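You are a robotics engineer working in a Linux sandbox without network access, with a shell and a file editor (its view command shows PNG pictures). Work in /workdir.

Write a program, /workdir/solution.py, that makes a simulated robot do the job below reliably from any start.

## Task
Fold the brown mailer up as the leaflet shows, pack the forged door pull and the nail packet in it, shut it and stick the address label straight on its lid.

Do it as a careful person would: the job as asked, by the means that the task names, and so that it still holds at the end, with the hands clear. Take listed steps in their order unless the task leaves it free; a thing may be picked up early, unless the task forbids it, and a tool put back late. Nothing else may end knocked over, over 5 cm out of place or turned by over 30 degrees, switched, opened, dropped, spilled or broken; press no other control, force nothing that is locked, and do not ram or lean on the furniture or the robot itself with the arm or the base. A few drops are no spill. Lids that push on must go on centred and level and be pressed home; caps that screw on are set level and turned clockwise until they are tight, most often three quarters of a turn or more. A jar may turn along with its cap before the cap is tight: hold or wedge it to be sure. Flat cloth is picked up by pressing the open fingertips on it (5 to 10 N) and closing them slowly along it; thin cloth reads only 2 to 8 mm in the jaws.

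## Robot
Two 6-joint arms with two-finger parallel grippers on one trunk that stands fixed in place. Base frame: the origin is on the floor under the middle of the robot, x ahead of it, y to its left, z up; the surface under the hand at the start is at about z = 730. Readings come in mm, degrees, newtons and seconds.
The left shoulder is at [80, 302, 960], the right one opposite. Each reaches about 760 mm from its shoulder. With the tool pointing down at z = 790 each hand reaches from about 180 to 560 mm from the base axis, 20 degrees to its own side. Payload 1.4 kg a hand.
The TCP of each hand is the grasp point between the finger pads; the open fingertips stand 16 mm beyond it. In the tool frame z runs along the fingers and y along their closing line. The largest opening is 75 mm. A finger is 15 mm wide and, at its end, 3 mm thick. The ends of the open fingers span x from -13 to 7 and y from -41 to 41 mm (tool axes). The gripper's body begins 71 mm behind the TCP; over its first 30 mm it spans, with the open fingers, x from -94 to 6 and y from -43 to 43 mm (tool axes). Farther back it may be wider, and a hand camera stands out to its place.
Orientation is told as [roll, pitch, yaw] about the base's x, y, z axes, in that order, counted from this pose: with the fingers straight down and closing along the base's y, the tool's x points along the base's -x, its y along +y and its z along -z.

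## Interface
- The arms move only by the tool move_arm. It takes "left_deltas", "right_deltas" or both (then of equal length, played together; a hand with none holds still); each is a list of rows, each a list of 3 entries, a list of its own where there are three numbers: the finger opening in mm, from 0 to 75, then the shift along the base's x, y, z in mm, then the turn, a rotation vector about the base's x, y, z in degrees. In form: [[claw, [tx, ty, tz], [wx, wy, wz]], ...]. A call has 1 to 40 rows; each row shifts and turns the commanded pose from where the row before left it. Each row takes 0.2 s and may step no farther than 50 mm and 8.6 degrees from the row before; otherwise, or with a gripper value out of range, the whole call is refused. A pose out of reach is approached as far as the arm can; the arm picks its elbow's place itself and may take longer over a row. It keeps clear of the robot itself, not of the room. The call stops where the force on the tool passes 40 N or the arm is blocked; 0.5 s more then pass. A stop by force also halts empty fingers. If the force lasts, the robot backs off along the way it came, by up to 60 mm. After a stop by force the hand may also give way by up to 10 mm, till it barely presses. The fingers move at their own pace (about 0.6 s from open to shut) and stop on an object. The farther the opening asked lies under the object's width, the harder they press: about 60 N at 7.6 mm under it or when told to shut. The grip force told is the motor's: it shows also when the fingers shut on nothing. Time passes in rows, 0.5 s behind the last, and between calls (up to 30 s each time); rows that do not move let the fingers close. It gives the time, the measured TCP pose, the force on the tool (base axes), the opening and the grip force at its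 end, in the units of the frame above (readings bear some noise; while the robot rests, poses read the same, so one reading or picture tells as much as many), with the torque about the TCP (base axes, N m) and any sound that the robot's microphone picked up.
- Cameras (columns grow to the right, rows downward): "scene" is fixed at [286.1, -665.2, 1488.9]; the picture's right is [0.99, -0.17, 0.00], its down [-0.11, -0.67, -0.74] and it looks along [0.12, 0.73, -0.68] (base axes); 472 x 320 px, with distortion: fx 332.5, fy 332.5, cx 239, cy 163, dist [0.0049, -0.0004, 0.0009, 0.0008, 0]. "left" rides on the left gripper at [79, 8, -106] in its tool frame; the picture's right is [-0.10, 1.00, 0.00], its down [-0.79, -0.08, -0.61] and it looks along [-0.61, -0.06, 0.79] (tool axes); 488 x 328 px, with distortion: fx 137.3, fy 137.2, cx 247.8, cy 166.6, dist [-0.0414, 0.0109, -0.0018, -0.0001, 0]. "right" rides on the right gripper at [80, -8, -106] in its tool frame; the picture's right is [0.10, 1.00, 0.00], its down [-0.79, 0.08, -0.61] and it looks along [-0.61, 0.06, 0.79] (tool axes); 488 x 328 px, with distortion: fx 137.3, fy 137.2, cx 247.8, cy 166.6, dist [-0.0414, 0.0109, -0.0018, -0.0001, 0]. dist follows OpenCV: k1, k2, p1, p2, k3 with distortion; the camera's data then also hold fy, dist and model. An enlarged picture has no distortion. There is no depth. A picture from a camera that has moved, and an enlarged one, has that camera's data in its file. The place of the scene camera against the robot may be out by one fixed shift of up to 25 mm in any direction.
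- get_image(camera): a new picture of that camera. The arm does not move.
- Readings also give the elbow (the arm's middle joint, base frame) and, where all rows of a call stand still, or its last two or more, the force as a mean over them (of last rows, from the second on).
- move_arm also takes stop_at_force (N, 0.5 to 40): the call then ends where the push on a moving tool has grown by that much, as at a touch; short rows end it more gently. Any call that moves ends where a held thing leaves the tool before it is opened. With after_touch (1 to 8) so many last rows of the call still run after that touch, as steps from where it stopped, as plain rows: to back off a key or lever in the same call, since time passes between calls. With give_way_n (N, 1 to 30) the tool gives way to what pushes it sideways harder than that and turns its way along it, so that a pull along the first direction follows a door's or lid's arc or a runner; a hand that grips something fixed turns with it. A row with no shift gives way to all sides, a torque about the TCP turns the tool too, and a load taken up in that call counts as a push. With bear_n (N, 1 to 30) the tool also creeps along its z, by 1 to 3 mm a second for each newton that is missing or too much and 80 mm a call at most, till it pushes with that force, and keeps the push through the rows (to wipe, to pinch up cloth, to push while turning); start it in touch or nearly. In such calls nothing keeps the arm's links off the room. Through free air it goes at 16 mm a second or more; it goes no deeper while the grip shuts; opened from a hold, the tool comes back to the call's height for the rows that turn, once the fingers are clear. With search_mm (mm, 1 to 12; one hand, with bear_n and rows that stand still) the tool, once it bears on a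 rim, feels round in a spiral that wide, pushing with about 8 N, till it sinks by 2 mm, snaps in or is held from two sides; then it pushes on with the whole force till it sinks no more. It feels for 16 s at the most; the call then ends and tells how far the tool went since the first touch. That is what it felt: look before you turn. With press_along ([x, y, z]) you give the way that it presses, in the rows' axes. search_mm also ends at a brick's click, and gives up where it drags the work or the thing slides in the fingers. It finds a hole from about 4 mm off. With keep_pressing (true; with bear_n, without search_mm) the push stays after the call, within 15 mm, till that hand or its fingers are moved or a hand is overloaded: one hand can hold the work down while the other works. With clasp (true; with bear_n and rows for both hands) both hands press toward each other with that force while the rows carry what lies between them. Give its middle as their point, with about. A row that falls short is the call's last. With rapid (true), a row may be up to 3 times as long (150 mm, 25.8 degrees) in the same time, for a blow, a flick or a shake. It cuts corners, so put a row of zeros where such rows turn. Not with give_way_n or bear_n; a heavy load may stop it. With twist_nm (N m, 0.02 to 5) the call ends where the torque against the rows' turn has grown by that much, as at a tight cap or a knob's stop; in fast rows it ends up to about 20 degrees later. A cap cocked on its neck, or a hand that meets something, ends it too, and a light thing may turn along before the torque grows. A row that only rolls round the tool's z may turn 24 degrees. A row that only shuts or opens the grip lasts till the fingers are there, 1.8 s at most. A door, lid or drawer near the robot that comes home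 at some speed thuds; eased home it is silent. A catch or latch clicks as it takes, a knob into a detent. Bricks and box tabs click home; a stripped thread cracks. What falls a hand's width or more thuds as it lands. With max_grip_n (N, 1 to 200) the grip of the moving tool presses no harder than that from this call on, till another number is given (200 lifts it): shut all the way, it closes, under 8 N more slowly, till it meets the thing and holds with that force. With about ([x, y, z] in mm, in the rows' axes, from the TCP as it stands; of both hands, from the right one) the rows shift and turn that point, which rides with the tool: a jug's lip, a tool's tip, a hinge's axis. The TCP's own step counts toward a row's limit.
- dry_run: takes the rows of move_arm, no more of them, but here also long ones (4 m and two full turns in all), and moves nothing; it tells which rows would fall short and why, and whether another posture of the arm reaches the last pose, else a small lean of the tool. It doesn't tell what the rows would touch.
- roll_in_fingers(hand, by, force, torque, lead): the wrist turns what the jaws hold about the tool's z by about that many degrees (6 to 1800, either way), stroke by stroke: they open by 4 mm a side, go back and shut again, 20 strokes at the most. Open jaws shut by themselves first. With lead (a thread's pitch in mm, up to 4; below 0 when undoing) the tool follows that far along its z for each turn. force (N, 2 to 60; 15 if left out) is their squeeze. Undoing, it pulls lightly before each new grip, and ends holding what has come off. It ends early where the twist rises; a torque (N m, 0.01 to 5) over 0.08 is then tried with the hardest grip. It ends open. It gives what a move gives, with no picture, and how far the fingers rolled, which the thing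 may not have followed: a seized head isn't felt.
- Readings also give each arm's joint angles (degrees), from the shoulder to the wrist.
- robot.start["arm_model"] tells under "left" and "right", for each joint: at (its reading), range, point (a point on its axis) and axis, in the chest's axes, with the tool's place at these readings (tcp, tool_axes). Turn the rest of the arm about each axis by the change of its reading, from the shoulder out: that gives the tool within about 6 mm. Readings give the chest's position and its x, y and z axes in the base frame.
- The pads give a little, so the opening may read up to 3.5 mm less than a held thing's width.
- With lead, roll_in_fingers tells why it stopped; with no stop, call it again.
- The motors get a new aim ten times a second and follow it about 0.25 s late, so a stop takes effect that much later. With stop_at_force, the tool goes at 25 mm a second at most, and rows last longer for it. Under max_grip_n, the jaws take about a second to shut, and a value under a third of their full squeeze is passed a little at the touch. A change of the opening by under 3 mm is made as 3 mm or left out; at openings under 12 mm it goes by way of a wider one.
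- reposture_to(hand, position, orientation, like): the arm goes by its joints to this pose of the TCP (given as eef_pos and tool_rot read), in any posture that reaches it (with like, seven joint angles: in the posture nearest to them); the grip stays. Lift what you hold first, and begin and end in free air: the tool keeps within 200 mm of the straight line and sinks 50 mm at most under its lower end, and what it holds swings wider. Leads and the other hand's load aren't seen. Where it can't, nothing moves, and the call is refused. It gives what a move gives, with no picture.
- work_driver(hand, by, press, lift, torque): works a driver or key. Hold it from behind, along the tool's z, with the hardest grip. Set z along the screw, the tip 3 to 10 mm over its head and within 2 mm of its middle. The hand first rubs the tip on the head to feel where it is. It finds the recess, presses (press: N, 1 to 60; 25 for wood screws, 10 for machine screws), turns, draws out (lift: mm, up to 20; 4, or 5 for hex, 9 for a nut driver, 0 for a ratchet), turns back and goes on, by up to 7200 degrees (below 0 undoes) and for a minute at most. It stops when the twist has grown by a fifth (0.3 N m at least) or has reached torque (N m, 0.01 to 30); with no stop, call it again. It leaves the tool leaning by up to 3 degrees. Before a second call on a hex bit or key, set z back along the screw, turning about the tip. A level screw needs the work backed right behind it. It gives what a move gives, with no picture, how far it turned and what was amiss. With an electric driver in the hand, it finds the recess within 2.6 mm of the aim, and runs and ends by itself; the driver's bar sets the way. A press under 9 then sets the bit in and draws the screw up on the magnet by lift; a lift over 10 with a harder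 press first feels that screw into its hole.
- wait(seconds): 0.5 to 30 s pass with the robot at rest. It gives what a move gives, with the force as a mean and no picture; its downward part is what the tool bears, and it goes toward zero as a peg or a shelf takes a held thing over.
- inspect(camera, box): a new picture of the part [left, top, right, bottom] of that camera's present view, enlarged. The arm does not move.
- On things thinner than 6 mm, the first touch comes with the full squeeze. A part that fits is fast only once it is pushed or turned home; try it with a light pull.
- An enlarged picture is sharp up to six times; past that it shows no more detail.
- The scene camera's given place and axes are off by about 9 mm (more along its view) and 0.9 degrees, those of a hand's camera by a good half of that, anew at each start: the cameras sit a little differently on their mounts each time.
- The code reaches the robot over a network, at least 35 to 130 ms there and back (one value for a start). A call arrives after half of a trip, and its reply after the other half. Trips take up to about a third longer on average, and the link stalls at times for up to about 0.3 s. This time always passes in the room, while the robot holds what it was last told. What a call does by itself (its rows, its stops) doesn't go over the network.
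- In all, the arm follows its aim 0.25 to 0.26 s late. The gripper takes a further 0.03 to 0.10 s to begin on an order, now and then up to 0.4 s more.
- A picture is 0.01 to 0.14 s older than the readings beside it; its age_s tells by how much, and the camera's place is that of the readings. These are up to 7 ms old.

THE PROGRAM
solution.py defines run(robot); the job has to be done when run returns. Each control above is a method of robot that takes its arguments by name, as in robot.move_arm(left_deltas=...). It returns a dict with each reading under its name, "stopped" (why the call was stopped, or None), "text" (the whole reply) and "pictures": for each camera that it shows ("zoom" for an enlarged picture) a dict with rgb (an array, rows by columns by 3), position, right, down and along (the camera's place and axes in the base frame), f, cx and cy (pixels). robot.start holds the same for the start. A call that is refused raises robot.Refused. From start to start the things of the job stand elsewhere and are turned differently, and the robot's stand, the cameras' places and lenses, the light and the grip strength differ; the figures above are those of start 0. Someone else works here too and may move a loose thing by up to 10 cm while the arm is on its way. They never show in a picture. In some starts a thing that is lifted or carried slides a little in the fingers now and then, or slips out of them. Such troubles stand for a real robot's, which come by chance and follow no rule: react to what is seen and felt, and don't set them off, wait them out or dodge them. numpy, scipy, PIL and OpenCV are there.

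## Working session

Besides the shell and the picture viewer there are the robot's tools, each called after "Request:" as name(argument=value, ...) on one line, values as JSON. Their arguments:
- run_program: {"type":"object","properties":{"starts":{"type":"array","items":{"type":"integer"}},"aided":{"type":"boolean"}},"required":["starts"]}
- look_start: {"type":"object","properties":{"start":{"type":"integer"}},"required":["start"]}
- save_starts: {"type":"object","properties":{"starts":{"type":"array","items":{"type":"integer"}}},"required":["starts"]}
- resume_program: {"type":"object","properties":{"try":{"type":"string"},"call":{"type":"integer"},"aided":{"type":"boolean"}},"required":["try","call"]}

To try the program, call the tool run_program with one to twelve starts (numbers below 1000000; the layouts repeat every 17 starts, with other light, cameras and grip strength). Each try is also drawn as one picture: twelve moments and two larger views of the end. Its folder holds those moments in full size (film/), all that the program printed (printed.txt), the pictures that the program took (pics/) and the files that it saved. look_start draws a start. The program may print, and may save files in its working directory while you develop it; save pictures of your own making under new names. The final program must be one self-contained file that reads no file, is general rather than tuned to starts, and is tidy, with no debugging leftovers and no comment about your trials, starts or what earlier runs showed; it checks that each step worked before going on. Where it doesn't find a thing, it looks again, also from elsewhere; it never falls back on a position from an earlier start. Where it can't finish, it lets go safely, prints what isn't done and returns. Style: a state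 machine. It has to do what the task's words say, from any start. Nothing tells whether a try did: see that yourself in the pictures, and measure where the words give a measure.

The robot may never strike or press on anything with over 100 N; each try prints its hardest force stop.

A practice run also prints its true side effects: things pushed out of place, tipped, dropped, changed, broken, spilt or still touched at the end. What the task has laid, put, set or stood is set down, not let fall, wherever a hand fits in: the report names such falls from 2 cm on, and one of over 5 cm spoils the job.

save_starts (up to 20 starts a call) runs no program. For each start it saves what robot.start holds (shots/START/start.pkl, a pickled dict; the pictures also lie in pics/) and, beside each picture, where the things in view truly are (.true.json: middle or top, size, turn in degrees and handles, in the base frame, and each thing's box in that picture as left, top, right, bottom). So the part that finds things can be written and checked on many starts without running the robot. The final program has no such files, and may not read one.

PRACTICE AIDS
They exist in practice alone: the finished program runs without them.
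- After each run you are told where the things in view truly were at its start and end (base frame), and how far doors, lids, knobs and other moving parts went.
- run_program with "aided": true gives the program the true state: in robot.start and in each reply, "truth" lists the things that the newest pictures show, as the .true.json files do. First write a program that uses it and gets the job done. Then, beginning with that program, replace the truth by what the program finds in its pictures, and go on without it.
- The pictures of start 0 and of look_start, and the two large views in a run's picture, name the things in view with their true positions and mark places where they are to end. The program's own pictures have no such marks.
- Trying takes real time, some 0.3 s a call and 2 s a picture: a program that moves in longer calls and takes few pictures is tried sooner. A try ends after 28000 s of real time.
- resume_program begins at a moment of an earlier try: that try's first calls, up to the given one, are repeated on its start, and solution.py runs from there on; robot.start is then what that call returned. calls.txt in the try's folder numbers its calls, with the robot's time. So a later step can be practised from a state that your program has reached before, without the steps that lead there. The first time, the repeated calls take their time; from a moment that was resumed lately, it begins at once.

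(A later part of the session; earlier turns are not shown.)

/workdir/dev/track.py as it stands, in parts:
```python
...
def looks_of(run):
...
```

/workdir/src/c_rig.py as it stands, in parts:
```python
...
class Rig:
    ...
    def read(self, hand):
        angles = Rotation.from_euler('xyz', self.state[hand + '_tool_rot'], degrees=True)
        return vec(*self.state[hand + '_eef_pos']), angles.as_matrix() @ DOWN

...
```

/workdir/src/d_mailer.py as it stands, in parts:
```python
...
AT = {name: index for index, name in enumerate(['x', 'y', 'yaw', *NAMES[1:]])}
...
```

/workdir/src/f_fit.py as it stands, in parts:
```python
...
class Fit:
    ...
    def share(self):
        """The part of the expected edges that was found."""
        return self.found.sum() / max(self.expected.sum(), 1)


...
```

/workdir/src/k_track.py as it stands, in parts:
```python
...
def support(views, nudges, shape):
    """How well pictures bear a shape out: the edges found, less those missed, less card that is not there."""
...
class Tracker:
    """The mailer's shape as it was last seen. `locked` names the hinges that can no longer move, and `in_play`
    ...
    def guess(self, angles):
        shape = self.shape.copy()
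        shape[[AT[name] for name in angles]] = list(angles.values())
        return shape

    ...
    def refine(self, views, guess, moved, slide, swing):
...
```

View /workdir/v/m.png

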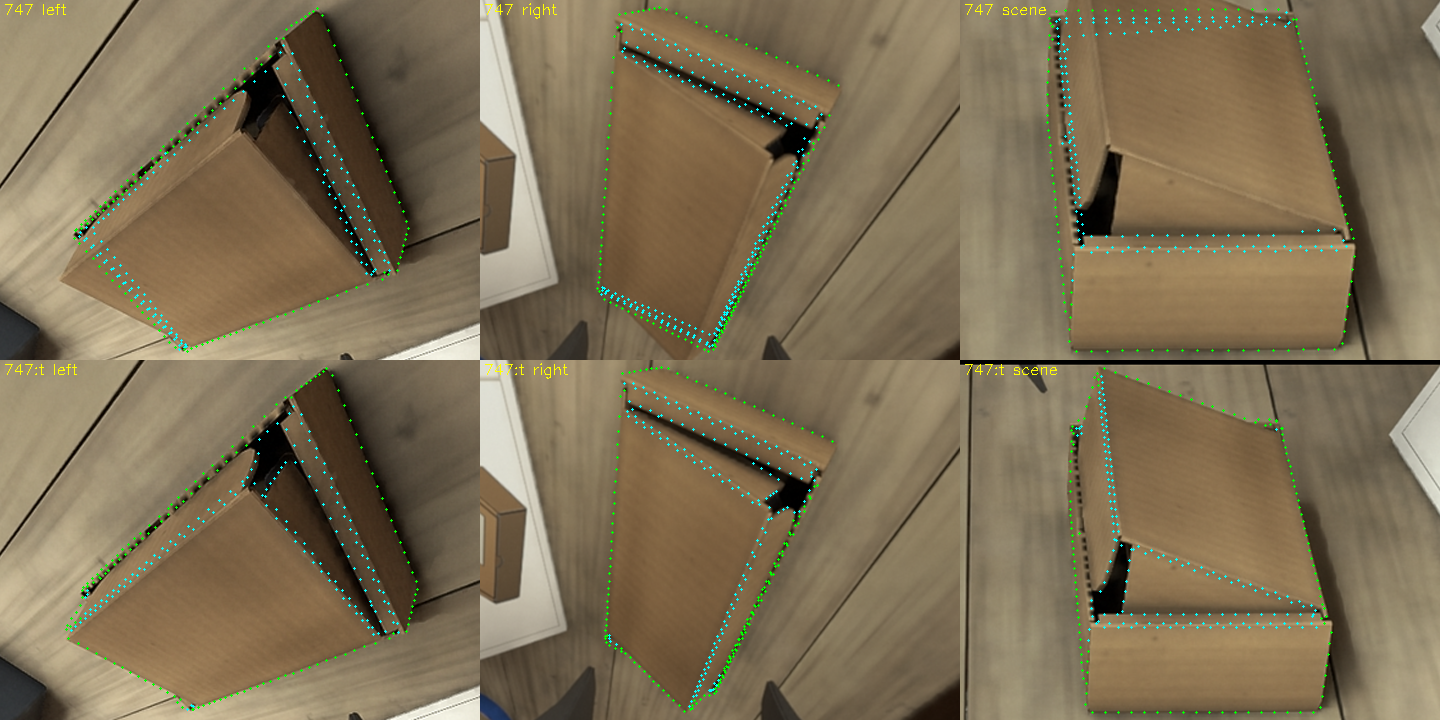

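```bash
cd /workdir && export OMP_NUM_THREADS=1 && cat > dev/aj.py <<'EOF'
import sys; ARGS=sys.argv[1:]; sys.argv=sys.argv[:1]
exec(open('/workdir/dev/track.py').read())
for run in ARGS:
    K,views,eyes=looks_of(run); T=Tracker(eyes)
    for k in K:
        if not (k['where'].startswith('shut') and dict(k['expected']).get('lid')==90): continue
        T.shape=k['before'].copy(); T.locked=k['locked']; V=views(k); out=[]
        for lid,tuck in ((91,88),(83,94),(74,99),(65,101),(50,70)):
            E={'lid':lid,'tuck':tuck}; fit=T.refine(V,T.guess(E),E,4,False)
            out.append(f"{fit.shape[AT['lid']]:.0f}/{fit.shape[AT['tuck']]:.0f} {fit.share():.2f} {support(V,fit.nudges,fit.shape):.0f}")
        print(run[4:],k['n'],'true',k['true'][[AT['lid'],AT['tuck']]].round(),' | '.join(out),flush=True)
EOF
(python3 dev/aj.py 088_start{8,13,14,17,19,23} > /tmp/a1.txt & python3 dev/aj.py 088_start{29,32,20,22,24,26} > /tmp/a2.txt; wait); cat /tmp/a1.txt /tmp/a2.txt
```

```text
start8 746 true [91. 88.] 94/87 0.77 281 | 92/93 0.75 277 | 86/96 0.61 217 | 69/101 0.56 162 | 49/70 0.49 93
start13 750 true [52. 56.] 95/89 0.41 86 | 93/93 0.44 97 | 84/90 0.42 97 | 70/95 0.37 71 | 54/51 0.68 230
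start13 792 true [52. 56.] 96/87 0.57 170 | 95/91 0.57 177 | 83/99 0.50 151 | 69/101 0.50 147 | 53/69 0.71 281
start13 838 true [54. 18.] 94/87 0.53 116 | 84/94 0.55 117 | 73/98 0.51 100 | 57/105 0.57 135 | 56/66 0.64 159
start13 879 true [55. 15.] 94/88 0.46 84 | 85/88 0.47 93 | 72/96 0.45 75 | 57/97 0.62 143 | 55/66 0.50 143
start13 926 true [55. 20.] 95/88 0.53 151 | 86/92 0.56 158 | 73/100 0.50 136 | 60/89 0.53 178 | 56/74 0.73 222
start14 838 true [91. 88.] 94/87 0.70 252 | 92/93 0.70 265 | 83/98 0.45 173 | 66/98 0.46 134 | 52/72 0.40 57
start19 835 true [91. 88.] 94/86 0.74 305 | 93/86 0.71 297 | 85/92 0.54 237 | 70/99 0.48 127 | 50/83 0.41 34
start23 783 true [27. 69.] 94/88 0.21 -480 | 89/96 0.22 -448 | 76/103 0.17 -458 | 71/105 0.17 -497 | 50/59 0.23 -508
start23 825 true [37. 73.] 87/87 0.13 -483 | 85/95 0.14 -461 | 74/100 0.14 -443 | 62/92 0.16 -479 | 50/71 0.21 -528
start23 870 true [ 91. 117.] 92/88 0.79 280 | 91/93 0.75 276 | 89/97 0.68 238 | 68/101 0.40 94 | 52/70 0.44 -12
start29 748 true [91. 88.] 94/88 0.75 283 | 93/91 0.76 286 | 78/99 0.49 192 | 69/100 0.48 139 | 48/72 0.41 18
start32 781 true [28. 75.] 90/82 0.23 -276 | 82/90 0.23 -272 | 74/95 0.22 -279 | 62/97 0.23 -278 | 49/67 0.26 -261
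start32 823 true [36. 76.] 93/88 0.13 -426 | 80/93 0.19 -388 | 76/100 0.18 -397 | 66/102 0.16 -447 | 50/69 0.24 -421
start32 864 true [85. 94.] 90/87 0.76 256 | 83/93 0.66 227 | 81/97 0.64 204 | 63/100 0.53 119 | 51/70 0.44 -17
start20 747 true [ 66. 101.] 93/86 0.55 223 | 69/101 0.69 273 | 68/101 0.76 278 | 68/101 0.76 277 | 49/85 0.46 51
start22 783 true [47. 73.] 94/81 0.37 31 | 91/84 0.42 38 | 76/95 0.42 36 | 68/96 0.40 38 | 47/69 0.69 185
start22 854 true [ 91. 115.] 92/88 0.78 205 | 92/94 0.79 206 | 83/99 0.62 141 | 72/99 0.51 97 | 50/80 0.41 -23
start24 743 true [85. 94.] 91/89 0.69 283 | 90/87 0.66 260 | 86/91 0.57 257 | 63/99 0.41 127 | 53/88 0.44 67
start26 718 true [ 66. 102.] 88/90 0.55 207 | 88/87 0.55 195 | 67/101 0.63 230 | 67/101 0.64 229 | 51/93 0.44 93
```

```bash
cd /workdir && cat tr dev/tp.py dev/st.py | head -70; for s in 14 19 29; do grep -nE "==|TROUBLE" runs/088_start$s/trace.txt | tail -6 | tr '\n' ';'; echo; done
```

```text
#!/bin/bash
# ./tr RUN from to : compact trace
awk -v a=$2 -v b=$3 '{n=$1; sub(/^#/,"",n); if (n+0>0) c=n+0; if (c>=a && c<=b) print}' runs/$1/trace.txt | sed 's/move_arm //; s/step:[0-9]*\///; s/ [0-9]*s / /; s/\[ */[/g; s/  */ /g; s/ $//' | tr '\n' ';'; echo
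"""tips in the box frame during shut: python3 dev/tp.py RUN..."""
import sys; ARGS=sys.argv[1:]; sys.argv=sys.argv[:1]
exec(open('/workdir/dev/env.py').read())
for run in ARGS:
    M=pickle.load(open(f'/workdir/runs/{run}/moves.pkl','rb')); job=load(f'/workdir/runs/{run}/ck_{checkpoints(run)[-1]}.pkl')['job']; rig=job.rig
    K=[k for k in pickle.load(open(f'/workdir/runs/{run}/looks.pkl','rb')) if 'shut' in k['where'] and 'watch' not in k['where']][:4]; out=[]
    for k in K:
        m=[m for m in M if m['n']<k['n']][-1]; rig.state=m['r']; h=min(HANDS,key=lambda h:abs(rig.width(h)-38)); P=Place(k['true'],k['true'][2])
        p,R=rig.pose(h); T=sorted([P.local(p+R@vec(1,s*19,16)) for s in (1,-1)],key=lambda t:t[1]); A={n:k['true'][AT[n]] for n in ('back','lid','tuck')}
        o=folded('tuck',(0,209.5,0),A); e=unit(folded('tuck',(0,239.5,0),A)-o); nrm=unit(folded('tuck',(0,209.5,-5),A)-o); ol=folded('lid',(0,209.5,0),A); nl=unit(folded('lid',(0,209.5,-5),A)-ol)
        out.append(f"({A['lid']:.0f},{A['tuck']:.0f}) tip{T[0][1:].round().astype(int)} r{(T[0]-o)@e:.0f} n{(T[0]-o)@nrm:.0f} far{(T[1]-ol)@nl:.0f}")
    print(run[-7:],' | '.join(out))
P=Place(ZERO,0)
for s in ((49,77,3),(53,87),(56,97),(57,105),(58,114),(61,117),(66,118),(72,113)):
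    g=on_tuck(P,*s); print(s,P.local(g.p)[1:].round(),P.local(g.p+g.R@(g.tip*[0,-2,0]))[1:].round(),end='; ')
exec(open('/workdir/dev/env.py').read())
def benches():
    for n in SURVEYED:
        f = f'/workdir/v/bench{n}.pkl'
        if not os.path.exists(f):
            rig, eyes, V, T = surveyed(n); b = Bench(rig, V, {'pull': T['forged door pull'], 'packet': T['nail packet'], 'label': T['address label']})
            rig.robot = None; rig.state = {k: v for k, v in rig.state.items() if k != 'pictures'}
            with open(f, 'wb') as o: Pk(o).dump((b, eyes.flat()))
        yield (n, *load(f))
def why(b, stage, m, shape, place):
    pairs = STAGES[stage].poses(Place(ZERO, 0, m)); fixed = cKDTree(b.fixed()); out = []
    for hand, goals in zip(hands_of(stage, m), zip(*pairs)):
        arm = b.rig.arms[hand]; p, R = poses_at(place[None], goals); lee, balls = posture(arm, p, R); q, room = arm.solve(p, R)
        free = clearance(fixed, balls, RADII)[0]; tr = (in_bounds(balls) - RADII).min(-1)[0]
        out.append(f'{hand}: room {room.min():.0f}@{room.argmin()} bounds {tr.min():.0f}@{tr.argmin()} free {free.min():.0f}@{free.argmin()}')
    return ' '.join(out) + f' rim {clearance(fixed, carried(place[None], rim_of(shape)))[0]:.0f}'
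586:== tuck @745 cpu 196;610:== shut @780 cpu 205;652:== take_label @838 cpu 233;669:== stick_label @854 cpu 239;689:== smooth_label @874 cpu 244;705:== done @889 cpu 247;
584:== tuck @735 cpu 285;618:== shut @777 cpu 302;659:== take_label @835 cpu 341;676:== stick_label @852 cpu 347;696:== smooth_label @873 cpu 351;712:== done @888 cpu 353;
630:TROUBLE stick_label NoWay('the left arm is in the way');632:== stick_label @784 cpu 329;633:TROUBLE stick_label NoWay('the left arm is in the way');635:== stick_label @785 cpu 329;639:TROUBLE stick_label NoWay('the left arm is in the way');641:== give_up @789 cpu 331;
```

```bash
cd /workdir && cat src/j_plan.py
```

```text
# ---------------------------------------------------------------- where to work

# A stage's poses, the yaw that suits it, and the hand that works, with the place's mirror at 1.
Stage = namedtuple('Stage', 'poses yaw hand')
STAGES = {'walls': Stage(wall_poses, -180, 'left'), 'side': Stage(side_poses, -90, 'right'),
          'wing': Stage(wing_poses, -90, 'right'), 'tuck': Stage(tuck_poses, -90, 'right'),
          'shut': Stage(shut_poses, -90, 'right')}
# A way to take the label: the hand, the fingers' turn toward the label's long side, and their slope.
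Pinch = namedtuple('Pinch', 'hand turn slope')


def hands_of(stage, mirror):
    hand = STAGES[stage].hand
    return (hand, OTHER[hand])[::mirror]


def carried(places, points):
    """Points given for the mailer at the origin, with the mailer at each of these places (x, y, yaw)."""
    return points @ inverse(Rz(places[..., 2])) + places[..., None, :] * [1, 1, 0]


def poses_at(places, goals):
    return (carried(places, np.array([goal.tcp() for goal in goals])),
            Rz(places[:, None, 2]) @ np.array([goal.R for goal in goals]))


def posture(arm, p, R, claw=40):
    """The leeway that an arm has from its limits and from the trunk in these poses, and the balls that cover it."""
    q, room = arm.solve(p, R)
    read = 2 * q - arm.bent(q, arm.errors)
    balls = arm.cover(read, claw)
    trunk = (in_bounds(balls) - RADII).min(-1)
    return np.minimum(np.minimum(room, arm.room(read)) - 3, trunk / 2), arm.cover(q, claw)


def apart(balls, others):
    return (norm(balls[..., :, None, :] - others[..., None, :, :]) - RADII[:, None] - RADII).min((-1, -2))


def clearance(tree, points, radii=0):
    return (tree.query(points, distance_upper_bound=85)[0].clip(0, 85) - radii).min(-1)


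def rim_of(shape):
    return placed(np.r_[0, 0, 0, shape[3:]], RIM_PANEL[::3], RIM[::3])


def assess(rig, stage, mirror, shape, places, trees):
    """The arms' least leeway through a stage at each place, and how far it all keeps from each tree's points."""
    pairs = STAGES[stage].poses(Place(ZERO, 0, mirror))
    leeways, balls = zip(*[posture(rig.arms[hand], *poses_at(places, goals))
                           for hand, goals in zip(hands_of(stage, mirror), zip(*pairs))])
    rim = carried(places, rim_of(shape))
    return (np.min(leeways, (0, 2)), apart(*balls).min(1),
            [np.minimum(clearance(tree, rim), clearance(tree, np.concatenate(balls, 1), RADII).min(1)) for tree in trees])


class Bench:
    """What stands on the bench, and where there is room to work."""

    def __init__(self, rig, views, places):
        self.rig, self.places, self.edge = rig, places, near_edge(views)
        self.furniture = furniture(views, places['label'])

    def fixed(self):
        return np.r_[self.furniture, outline_of('label', self.places['label'])]

    def loose(self):
        return {name: outline_of(name, place) for name, place in self.places.items() if name != 'label'}

    def points(self, without=None):
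        return np.concatenate([self.fixed(), *[points for name, points in self.loose().items() if name != without]])

    def stations(self, stage, mirror, shape):
        """Places for a stage, the present one first; the merit of each; and which loose things are in its way."""
        fixed, loose = cKDTree(self.fixed()), {name: cKDTree(points) for name, points in self.loose().items()}
        usual = vec(380, 40, STAGES[stage].yaw if mirror > 0 else 180 - STAGES[stage].yaw)

        def rate(places):
            leeway, gap, (free, *others) = assess(self.rig, stage, mirror, shape, places, [fixed, *loose.values()])
            blocked = {name: room < 12 for name, room in zip(loose, others)}
            footing = carried(places, grid((-60, 60), (-54, 54), [0]))[..., 0].min(1) - self.edge + 5
            odd = np.hypot(norm((places - usual)[:, :2]) / 60, wrap(places - usual)[:, 2] / 12)
            far = np.hypot(norm((places - shape[:3])[:, :2]) / 150, wrap(places - shape[:3])[:, 2] / 45)
            merit = np.min([leeway, (free - 8) / 2, footing], 0).clip(None, 10) + gap.clip(None, 8) / 2 - odd - far
            if stage == 'shut':
                merit += np.max(list(self.labelling(places).values()), 0) - 8
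            return places, merit - 3 * sum(blocked.values()), blocked

        places = usual + grid(np.arange(-80, 81, 20), np.arange(-180, 281, 20), span(48, 8))
        pairs = STAGES[stage].poses(Place(ZERO, 0, mirror))
        for hand, goals in zip(hands_of(stage, mirror), zip(*pairs)):
            places = places[self.rig.arms[hand].solve(*poses_at(places, goals))[1].min(1) > 2]
        places, merit, _ = rate(np.r_[[shape[:3]], places[clearance(fixed, carried(places, rim_of(shape))) > 8]])
        nearby = places[np.argsort(-merit)[:3], None] + grid(span(7, 7), span(7, 7), span(3, 3))
        return rate(np.r_[places[:1], nearby.reshape(-1, 3)])

    def labelling(self, places):
        """How well each way of taking the label suits, with the shut box at each of these places."""
        label, fixed, merits = self.places['label'], cKDTree(self.fixed()), {}
        feeder = cKDTree(np.r_[self.furniture, label.world(grid(span(60, 6), np.arange(2, 120, 6), np.arange(0, 76, 6)))])
        for hand, arm in self.rig.arms.items():
            L, P = Place(label.xy, label.yaw, -SIDE[hand]), Place(ZERO, 0, -SIDE[hand])
            dabs = [dab(P, -38, 15), dab(P, 38, 2)]
            helper = posture(self.rig.arms[OTHER[hand]], *poses_at(places, dabs), 24)[0].min(1)
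            for angle in range(25, 101, 10):
                pinches = [Pinch(hand, angle, slope) for slope in range(12, 40, 5)]
                goals = [label_pinch(L, pinch, *step) for pinch in pinches for step in ((36, 95), (30, 73), (0, 73), (8, 105))]
                leeway, balls = posture(arm, *poses_at(ZERO[None], goals), 26)
                reach = np.minimum(leeway, clearance(feeder, balls[..., 10:, :], RADII[10:]) + 5).reshape(-1, 4).min(1)
                merit = reach.clip(None, 8) - np.arange(len(pinches)) ** 2 / 5 - abs(angle - 70) / 15
                pinch = pinches[merit.argmax()]
                lays = [label_lay(P, pinch, 70, back=20), label_lay(P, pinch, 6), label_lay(P, pinch, 10, out=45)]
                leeway, balls = posture(arm, *poses_at(places, lays), 10)
                room = np.minimum(np.minimum(leeway, clearance(fixed, balls, RADII)).min(1), helper)
                merits[pinch] = merit.max() + (room - 8).clip(None, 0)
        return merits

    def way(self, shape, end):
        """Two straight legs that take the mailer to a place, and the loose things that lie in their way."""
        start, rim = shape[:3], rim_of(shape)
        fixed, loose = cKDTree(self.fixed()), {name: cKDTree(points) for name, points in self.loose().items()}
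        detours = grid(span(125, 25), span(175, 25), span(45, 15))
        vias = between(start, end).mean(0) + detours[np.argsort(norm(detours * (1, 1, 3)))]
        least = min(12, clearance(fixed, carried(np.stack([start, end]), rim)).min() - 3)
        vias = vias[(vias[:, 0] > max(self.edge + 40, 270)) & (clearance(fixed, carried(vias, rim)) > least)]
        ways = []
        for via in [end, *vias[:150]]:
            legs = between(start, via), between(via, end)
            swept = carried(np.concatenate(legs), rim)
            if clearance(fixed, swept).min() > least:
                ways.append((legs, [name for name, tree in loose.items() if clearance(tree, swept[2:]).min() < 9]))
                if not ways[-1][1] or len(ways) > 25:
                    break
        if not ways:
            raise Trouble('no way to move the mailer')
        return min(ways, key=lambda way: len(way[1]))

    def parking(self, name, swept):
        """A place to the side for a loose thing, away from these points."""
        side = np.sign(self.places[name].xy[1])
        places = grid(np.arange(self.edge + 90, 520, 20), side * np.arange(380, 521, 20), [0])
        outline = carried(places, outline_of(name, Place(ZERO, 0))[::5])
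        room = np.minimum(clearance(cKDTree(self.points(without=name)), outline), clearance(cKDTree(swept), outline))
        return Place(places[(room + abs(places[:, 1]) / 8 - abs(places[:, 0] - 360) / 30).argmax()], 0)


def between(start, end):
    """Places along the straight way from one to another."""
    step = np.r_[(end - start)[:2], wrap(end[2] - start[2])]
    return start + np.linspace(0, 1, int(norm(step / (12, 12, 3))) + 2)[:, None] * step
```

```bash
cd /workdir && ./tr 088_start14 784 812 | cut -c1-2600; echo; ./tr 088_start19 790 812 | cut -c1-2000; cat dev/lp.py
```

```text
#786 watch (432,126,-96) fr89 ba89 li-3 tu60 fe+90 be+90 w+96 o+90 t+80 i+99 fe-89 be-90 w-94 o-89 t-91 i-88 ERR [-1.7 -1.5 -0.1] 0.85;788 carry:163/retire:189 lF[0 0 -1] g75.0 rF[1 -1 -1] g75.0;789 take_wall:192/approach:181 lF[-2 2 2] g34.3 rF[1 -2 0] g75.0;790 carry:164/take_wall:193 lF[0 0 3] g34.3 rF[2 0 0] g75.0;791 carry:164/take_wall:194 lF[0 0 2] g34.3 rF[2 -2 0] g75.0;792 carry:164/take_wall:195 lF[-1 0 4] g2.6 rF[2 -1 0] g75.0;793 station:115/carry:165 lF[3 -4 1] g2.6 rF[0 -1 -1] g75.0;794 carry:168/leave_wall:199 lF[2 -4 2] g2.6 rF[2 -1 -1] g75.0;795 carry:168/leave_wall:200 lF[-1 0 0] g29.7 rF[1 -2 -1] g75.0;796 carry:168/leave_wall:201 lF[1 0 -3] g29.7 rF[0 -1 0] g75.0;797 watch:68/face:77 lF[-3 1 -3] g75.0 rF[1 -1 -1] g75.0;798 watch:68/face:77 lF[-2 0 -2] g75.0 rF[-8 -5 -1] g75.0;#801 watch (382,155,-111) fr90 ba89 li-3 tu60 fe+90 be+90 w+96 o+90 t+80 i+99 fe-89 be-90 w-94 o-89 t-91 i-88 ERR [-0.8 -0.6 0.5] 0.75;802 approach:179/retire:189 lF[-1 1 -1] g75.0 rF[4 -5 2] g75.0;803 shut:618/approach:181 lF[-5 1 -1] g38.1 rF[4 -3 2] g75.0;804 shut:619 lF[7 -2 1] g38.1 rF[3 -4 2] g75.0;805 shut:621 lF[5 -1 1] g38.1 rF[4 -4 2] g75.0;806 shut:621 lF[2 2 5] g37.8 rF[4 -3 1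] g75.0;807 shut:621 lF[-2 1 6] g37.8 rF[3 -3 1] g75.0;#810 shut (395,149,-113) fr90 ba89 li55 tu64 fe+90 be+90 w+96 o+90 t+80 i+99 fe-90 be-90 w-94 o-90 t-91 i-88 ERR [-3. -2.3 0. ] 0.74;812 shut:623 lF[-2 1 5] g37.8 rF[-9 -7 2] g0.0;

790 station:115/carry:165 lF[-5 6 2] g2.3 rF[-2 2 -1] g74.7;791 carry:168/leave_wall:199 lF[-3 6 1] g2.3 rF[-2 3 -1] g74.7;792 carry:168/leave_wall:200 lF[-5 6 1] g30.4 rF[-2 3 -1] g74.7;793 carry:168/leave_wall:201 lF[1 -1 -3] g30.4 rF[-3 2 -1] g74.7;794 watch:68/face:77 lF[6 -4 3] g74.5 rF[-2 2 -1] g74.7;796 watch:68/face:77 lF[4 -3 1] g74.5 rF[3 4 1] g74.7;#799 watch (415,30,-90) fr90 ba90 li-3 tu58 fe+90 be+90 w+96 o+90 t+82 i+98 fe-90 be-90 w-96 o-90 t-81 i-98 ERR [-1.4 -2.2 0.1] 0.82;801 approach:179/retire:189 lF[0 -1 -3] g74.5 rF[2 3 -1] g74.7;802 shut:618/approach:181 lF[-1 -1 -2] g74.5 rF[-8 -6 -3] g37.6;803 shut:619 lF[-1 0 -2] g74.5 rF[9 5 2] g37.6;804 shut:621 lF[1 0 -1] g74.5 rF[7 2 1] g37.6;805 shut:621 lF[-1 0 -1] g74.5 rF[2 1 5] g37.6;806 shut:621 lF[0 0 -1] g74.5 rF[-1 0 6] g37.6;#809 shut (431,34,-91) fr90 ba91 li54 tu68 fe+90 be+90 w+96 o+90 t+82 i+98 fe-90 be-90 w-96 o-90 t-81 i-98 ERR [-2.7 -1.7 -0.1] 0.80;810 shut:623 lF[-12 4 0] g0.0 rF[-2 0 5] g37.6;811 shut:624 lF[9 -2 0] g0.0 rF[-2 -2 5] g37.6;812 shut:624 lF[-5 3 11] g0.0 rF[-3 -1 4] g37.6;
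exec(open('/workdir/dev/st.py').read())
def pinch_goal(L,turn,slope,roll,out,z):
    R = L.axes @ Rz(turn) @ Rx(-90 - slope) @ Rz(roll) * [1, L.mirror, 1]
    return Goal(L.world((29 + out * sin(turn), -12 - out * cos(turn), z)), R, 26, vec(1, 0, 16), ZERO)
for n,b,flat in benches():
    label=b.places['label']; feeder = cKDTree(np.r_[b.furniture, label.world(grid(span(60, 6), np.arange(2, 120, 6), np.arange(0, 76, 6)))]); out=[]
    for hand,arm in b.rig.arms.items():
      for mir in (-SIDE[hand],SIDE[hand]):
        for roll in (180,0):
            L=Place(label.xy,label.yaw,mir); best=[]
            for slope in (7,12,17,22,27,32):
                turns=list(range(5,116,10))
                goals=[pinch_goal(L,t,slope,roll,*s) for t in turns for s in ((30,73),(0,73),(8,105))]
                p,R=poses_at(ZERO[None],goals); q,room=arm.solve(p,R); read=2*q-arm.bent(q,arm.errors); balls=arm.cover(read,26)
                parts=np.stack([np.minimum(room,arm.room(read))-3,(in_bounds(balls)-RADII).min(-1)/2,clearance(feeder,arm.cover(q,26)[...,10:,:],RADII[10:])+5],-1).reshape(-1,3,3).min(1)
                k=parts.min(1).argmax(); best.append((slope,turns[k],parts[k]))
            ok=[x for x in best if x[2].min()>3]; x=ok[0] if ok else max(best,key=lambda x:x[2].min())
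            if x[2].min()>-12: out.append(f"{hand[0]}{'n' if mir==-SIDE[hand] else 'f'}{roll} s{x[0]} t{x[1]} {x[2].round().astype(int)}")
    print(n,label.xy.round(),round(label.yaw),*out,sep=' ')
```

```bash
cd /workdir && cat dev/h.py; cat b; cat dev/sub.py
```

```text
# ================= dev harness (not part of the final program) =================
import pickle, traceback, os, time
HOOK = True; RIG = []; JOBS = []
np.set_printoptions(precision=1, suppress=True, linewidth=200)
class Pk(pickle.Pickler):
    def persistent_id(s, o):
        if isinstance(o, Spy): return '@'
        if isinstance(o, type) and globals().get(o.__name__) is o: return o.__name__
class Unpk(pickle.Unpickler):
    spy = None
    def persistent_load(s, k): return s.spy if k == '@' else globals()[k]
def short(name): return name.replace('brown mailer ', '')
class Spy:
    def __init__(s, robot):
        s.r = robot; s.start = robot.start; s.Refused = robot.Refused; s.n = 0; s.truth = {}; s.log = []; s.looks = []; s.moves = []; s.truth0 = None; s.last = robot.start; s.tag = ''; s.note(robot.start); s.out = open('trace.txt', 'w')
    def note(s, r):
        for t in r.get('truth', []): s.truth[short(t['name'])] = t
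        if s.tag in ('', 'survey'): s.truth0 = s.truth.get('brown mailer')
    def __getattr__(s, name):
        f = getattr(s.r, name)
        def call(**k):
            s.n += 1; cmd = dict(RIG[0].command) if RIG else None; r = f(**k)
            if name == 'move_arm': s.moves.append(dict(n=s.n, cmd=cmd, k=k, tag=s.tag, r={a: b for a, b in r.items() if a not in ('pictures', 'truth', 'text')}))
            if r.get('pictures'):
                s.note(r); s.log.append(dict(n=s.n, tag=s.tag, cam=k.get('camera'), pic=list(r['pictures'].values())[0], truth=r.get('truth'), all=dict(s.truth), state={a: b for a, b in s.last.items() if a not in ('pictures', 'truth', 'text', 'arm_model')}))
            elif 'left_wrist_force' in r:
                s.last = r; fr = [f for f in traceback.extract_stack() if f.filename == traceback.extract_stack()[-1].filename and JOB0 < f.lineno < JOB1]
                print(s.n, f"{r['t']:.0f}s", name, '/'.join(f'{f.name}:{f.lineno - JOB0}' for f in fr[-2:]), *[f"{h[0]}F{np.round(r[h + '_wrist_force']).astype(int)} g{r[h + '_gripper_width']}" for h in HANDS], r.get('heard', ''), r['stopped'] or '', file=s.out, flush=True)
                if SNAP and any(f.name == SNAP[0] and SNAP[1] <= f.lineno - JOB0 <= SNAP[2] for f in fr): snap()
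            return r
        return call
def log(*a): print(*a, file=SPY.out, flush=True)
def snap():
    job = JOBS[0]; P = job.place(); old = {k: t.get('now') for k, t in SPY.truth.items()}
    for c in SNAP[3:]: job.eyes.take(c, P.world(grid((-150, 150), (-70, 100), (0, 120))))
    t = SPY.truth['brown mailer']; log(f'#{SPY.n}', np.array(t['centre'][:2]), t['yaw'], *[f'{k}:{t["now"]:.0f}' for k, t in SPY.truth.items() if t.get('now') is not None and abs(t['now'] - (old.get(k) or 0)) > 1.5], 'tips', *[P.local(job.rig.tip(h)).round().astype(int) for h in HANDS])
def peek(job, tag, at):
    job.eyes.take('scene', at + grid((-70, 70), (-70, 70), (-20, 40))); t = SPY.truth['address label']; b = SPY.truth['brown mailer']; B = Place(b['centre'], b['yaw'])
    log(f'#{SPY.n}', tag, t['centre'], t['yaw'], 'box', B.local(t['centre']), round(wrap(t['yaw'] - b['yaw'])), 'tilt', t['tilt'], np.array(t['foot_top_z']) - 730)
TRUE = {'front': 'front wall', 'back': 'back wall', 'lid': 'lid', 'tuck': 'tuck flap'}
for mark, sd in (('+', 'right'), ('-', 'left')): TRUE.update({k + mark: f'{sd} {v}' for k, v in {'front ear': 'front ear', 'back ear': 'back ear', 'wing': 'lid wing', 'outer': 'outer wall', 'top': 'wall top', 'inner': 'inner wall'}.items()})
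def true_shape(T, gauge):
    A, B = gauge; t = T['brown mailer']
    return np.r_[B.world(A.local(t['centre']))[:2], wrap(t['yaw'] + B.yaw - A.yaw), [T.get(TRUE[n], {}).get('now', 0) for n in NAMES[1:]]]
def brief(shape): return f'({shape[0]:.0f},{shape[1]:.0f},{shape[2]:.0f}) ' + ' '.join(f"{''.join(w[0] for w in n.split())}{n[-1] if n[-1] in '+-' else n[1]}{shape[AT[n]]:.0f}" for n in NAMES[1:] if abs(shape[AT[n]]) > 2.5)
REAL = Tracker.estimate
def estimate(self, views, guess, moved, slide, clear):
    if not hasattr(self, 'gauge'): t = SPY.truth0; self.gauge = Place(t['centre'], t['yaw']), Place(self.eyes.flat(), self.eyes.flat()[2])
    true = true_shape(SPY.truth, self.gauge); fr = [f for f in traceback.extract_stack() if JOB0 < f.lineno < JOB1 and f.filename == traceback.extract_stack()[-1].filename]
    fit = REAL(self, views, guess, moved, slide, clear); miss = np.r_[(fit.shape - true)[:2], wrap(fit.shape - true)[2:]]
    SPY.looks.append(dict(n=SPY.n, where='/'.join(f'{f.name}:{f.lineno - JOB0}' for f in fr[1:-1]), before=self.shape.copy(), guess=guess.copy(), expected=moved, locked=set(self.locked), slide=slide, true=true.copy(), got=fit.shape.copy(), share=fit.share(), tilt=SPY.truth['brown mailer']['tilt'], unknowns=self.eyes.unknowns, wood=self.eyes.wood, loads=[v.load for v in views]))
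    miss[[AT[n] for n in self.locked]] = 0; bad = abs(miss) > np.r_[7, 7, 3, np.full(len(miss) - 3, 18)]
    log(f'#{SPY.n}', fr[-2].name, brief(true), f'ERR {miss[:3]} {fit.share():.2f}', *[f'{n}:{miss[AT[n]]:.0f}' for n in NAMES[1:] if abs(miss[AT[n]]) > 6 and n not in self.locked], 'BAD' * int(bad.any()))
    if TRUTH: fit.shape = np.where(bad | (TRUTH == 1), true, fit.shape); fit.found = fit.expected
    return fit
if HOOK: Tracker.estimate = estimate
def save(job, state):
    with open(f'ck_{SPY.n}.pkl', 'wb') as f: Pk(f).dump(dict(job=job, state=state, n=SPY.n, truth=SPY.truth, start={k: v for k, v in SPY.start.items() if k != 'truth'}))
    log(f'== {state} @{SPY.n} cpu {time.process_time() - T0:.0f}')
def load(path, spy=None):
    with open(path, 'rb') as f: u = Unpk(f); u.spy = spy; return u.load()
def run(robot):
    global SPY, T0
    SPY = spy = Spy(robot); T0 = time.process_time(); w0 = time.time(); state = None
    try:
        global RESUME
        if RES:
            pos = lambda s: np.r_[s['left_eef_pos'], s['right_eef_pos']]
            RESUME = min([(r.split(':')[0], int(r.split(':')[1])) for r in RES.split()], key=lambda r: norm(pos(load(f'/workdir/runs/{r[0]}/ck_{r[1]}.pkl', spy)['job'].rig.state) - pos(robot.start)) + abs(load(f'/workdir/runs/{r[0]}/ck_{r[1]}.pkl', spy)['job'].rig.state['t'] - robot.start['t']) / 20); print('resumes', RESUME)
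        if RESUME:
            ck = load(f'/workdir/runs/{RESUME[0]}/ck_{RESUME[1]}.pkl', spy); job, state = ck['job'], ck['state']
            spy.n, spy.truth, spy.start = ck['n'], ck['truth'], ck['start']; spy.tag = state; spy.truth0 = ck['truth']['brown mailer']; spy.last = job.rig.state
            if not hasattr(job.eyes, 'lenses'): job.eyes.lenses = {}; [job.eyes.take(c) for c in (*HANDS, 'scene')]
            if not hasattr(job.tracker, 'locked') and job.tracker: job.tracker.locked = set()
            if not hasattr(job, 'unsure'): job.unsure = False
            if not hasattr(job.eyes, 'cameras'): job.eyes.cameras = CAMERAS
            state = GOTO or state
            for f in os.listdir(f'/workdir/runs/{RESUME[0]}'):
                if f.startswith('ck_') and int(f[3:-4]) <= spy.n: open(f, 'wb').write(open(f'/workdir/runs/{RESUME[0]}/{f}', 'rb').read())
        else:
            job = Job(spy); state = job.FIRST
        RIG.append(job.rig); JOBS.append(job)
        while state and state not in (STOP, 'done', 'give_up') and job.attempt < TRIES:
            save(job, state); spy.tag = state; state = job.step(state)
        save(job, state)
    except Exception as e:
        t = ''.join(traceback.format_exception(e)[-3:]) if not isinstance(e, Trouble) else f'TROUBLE #{spy.n} {state}: {e} {[(f.name, f.lineno - JOB0) for f in traceback.extract_tb(e.__traceback__) if JOB0 < f.lineno < JOB1]}'
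        print(t); log(t)
    finally:
        print(f'{state} @{spy.n} cpu {time.process_time() - T0:.0f} wall {time.time() - w0:.0f}'); pickle.dump(spy.log, open('log.pkl', 'wb')); pickle.dump(spy.moves, open('moves.pkl', 'wb')); pickle.dump(spy.looks, open('looks.pkl', 'wb'))
#!/bin/bash
# ./b [RUN CALL] ; env STOP=state, TRUTH=0/1 (act on the true mailer shape), JOB=files of the job (default src/[x-z]*.py)
cd /workdir; cat src/[a-w]*.py > solution.py; J0=$(wc -l < solution.py); cat ${JOB:-src/[xy]*.py} >> solution.py; J1=$(wc -l < solution.py); cat dev/h.py >> solution.py
if [ -n "$1" ]; then echo "RESUME=('$1',$2)" >> solution.py; else echo "RESUME=None" >> solution.py; fi
echo "RES='$RES'; GOTO='$GOTO'; STOP='$STOP'; TRUTH=${TRUTH:-0}; SNAP=(${SNAP}); TRIES=${TRIES:-99}; JOB0=$J0; JOB1=$((J1+1))" >> solution.py; python3 dev/lint.py solution.py; python3 -c "import ast;ast.parse(open('solution.py').read())"
def sub(p,*pairs):
    p='/workdir/src/'+p; s=open(p).read()
    for a,b in zip(pairs[::2],pairs[1::2]):
        assert a in s,(p,a); s=s.replace(a,b)
    open(p,'w').write(s)
def cut(p,a,b,new):
    p='/workdir/src/'+p; s=open(p).read(); i=s.index(a); j=s.index(b,i) if b else len(s)
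    open(p,'w').write(s[:i]+new+s[j:])
```

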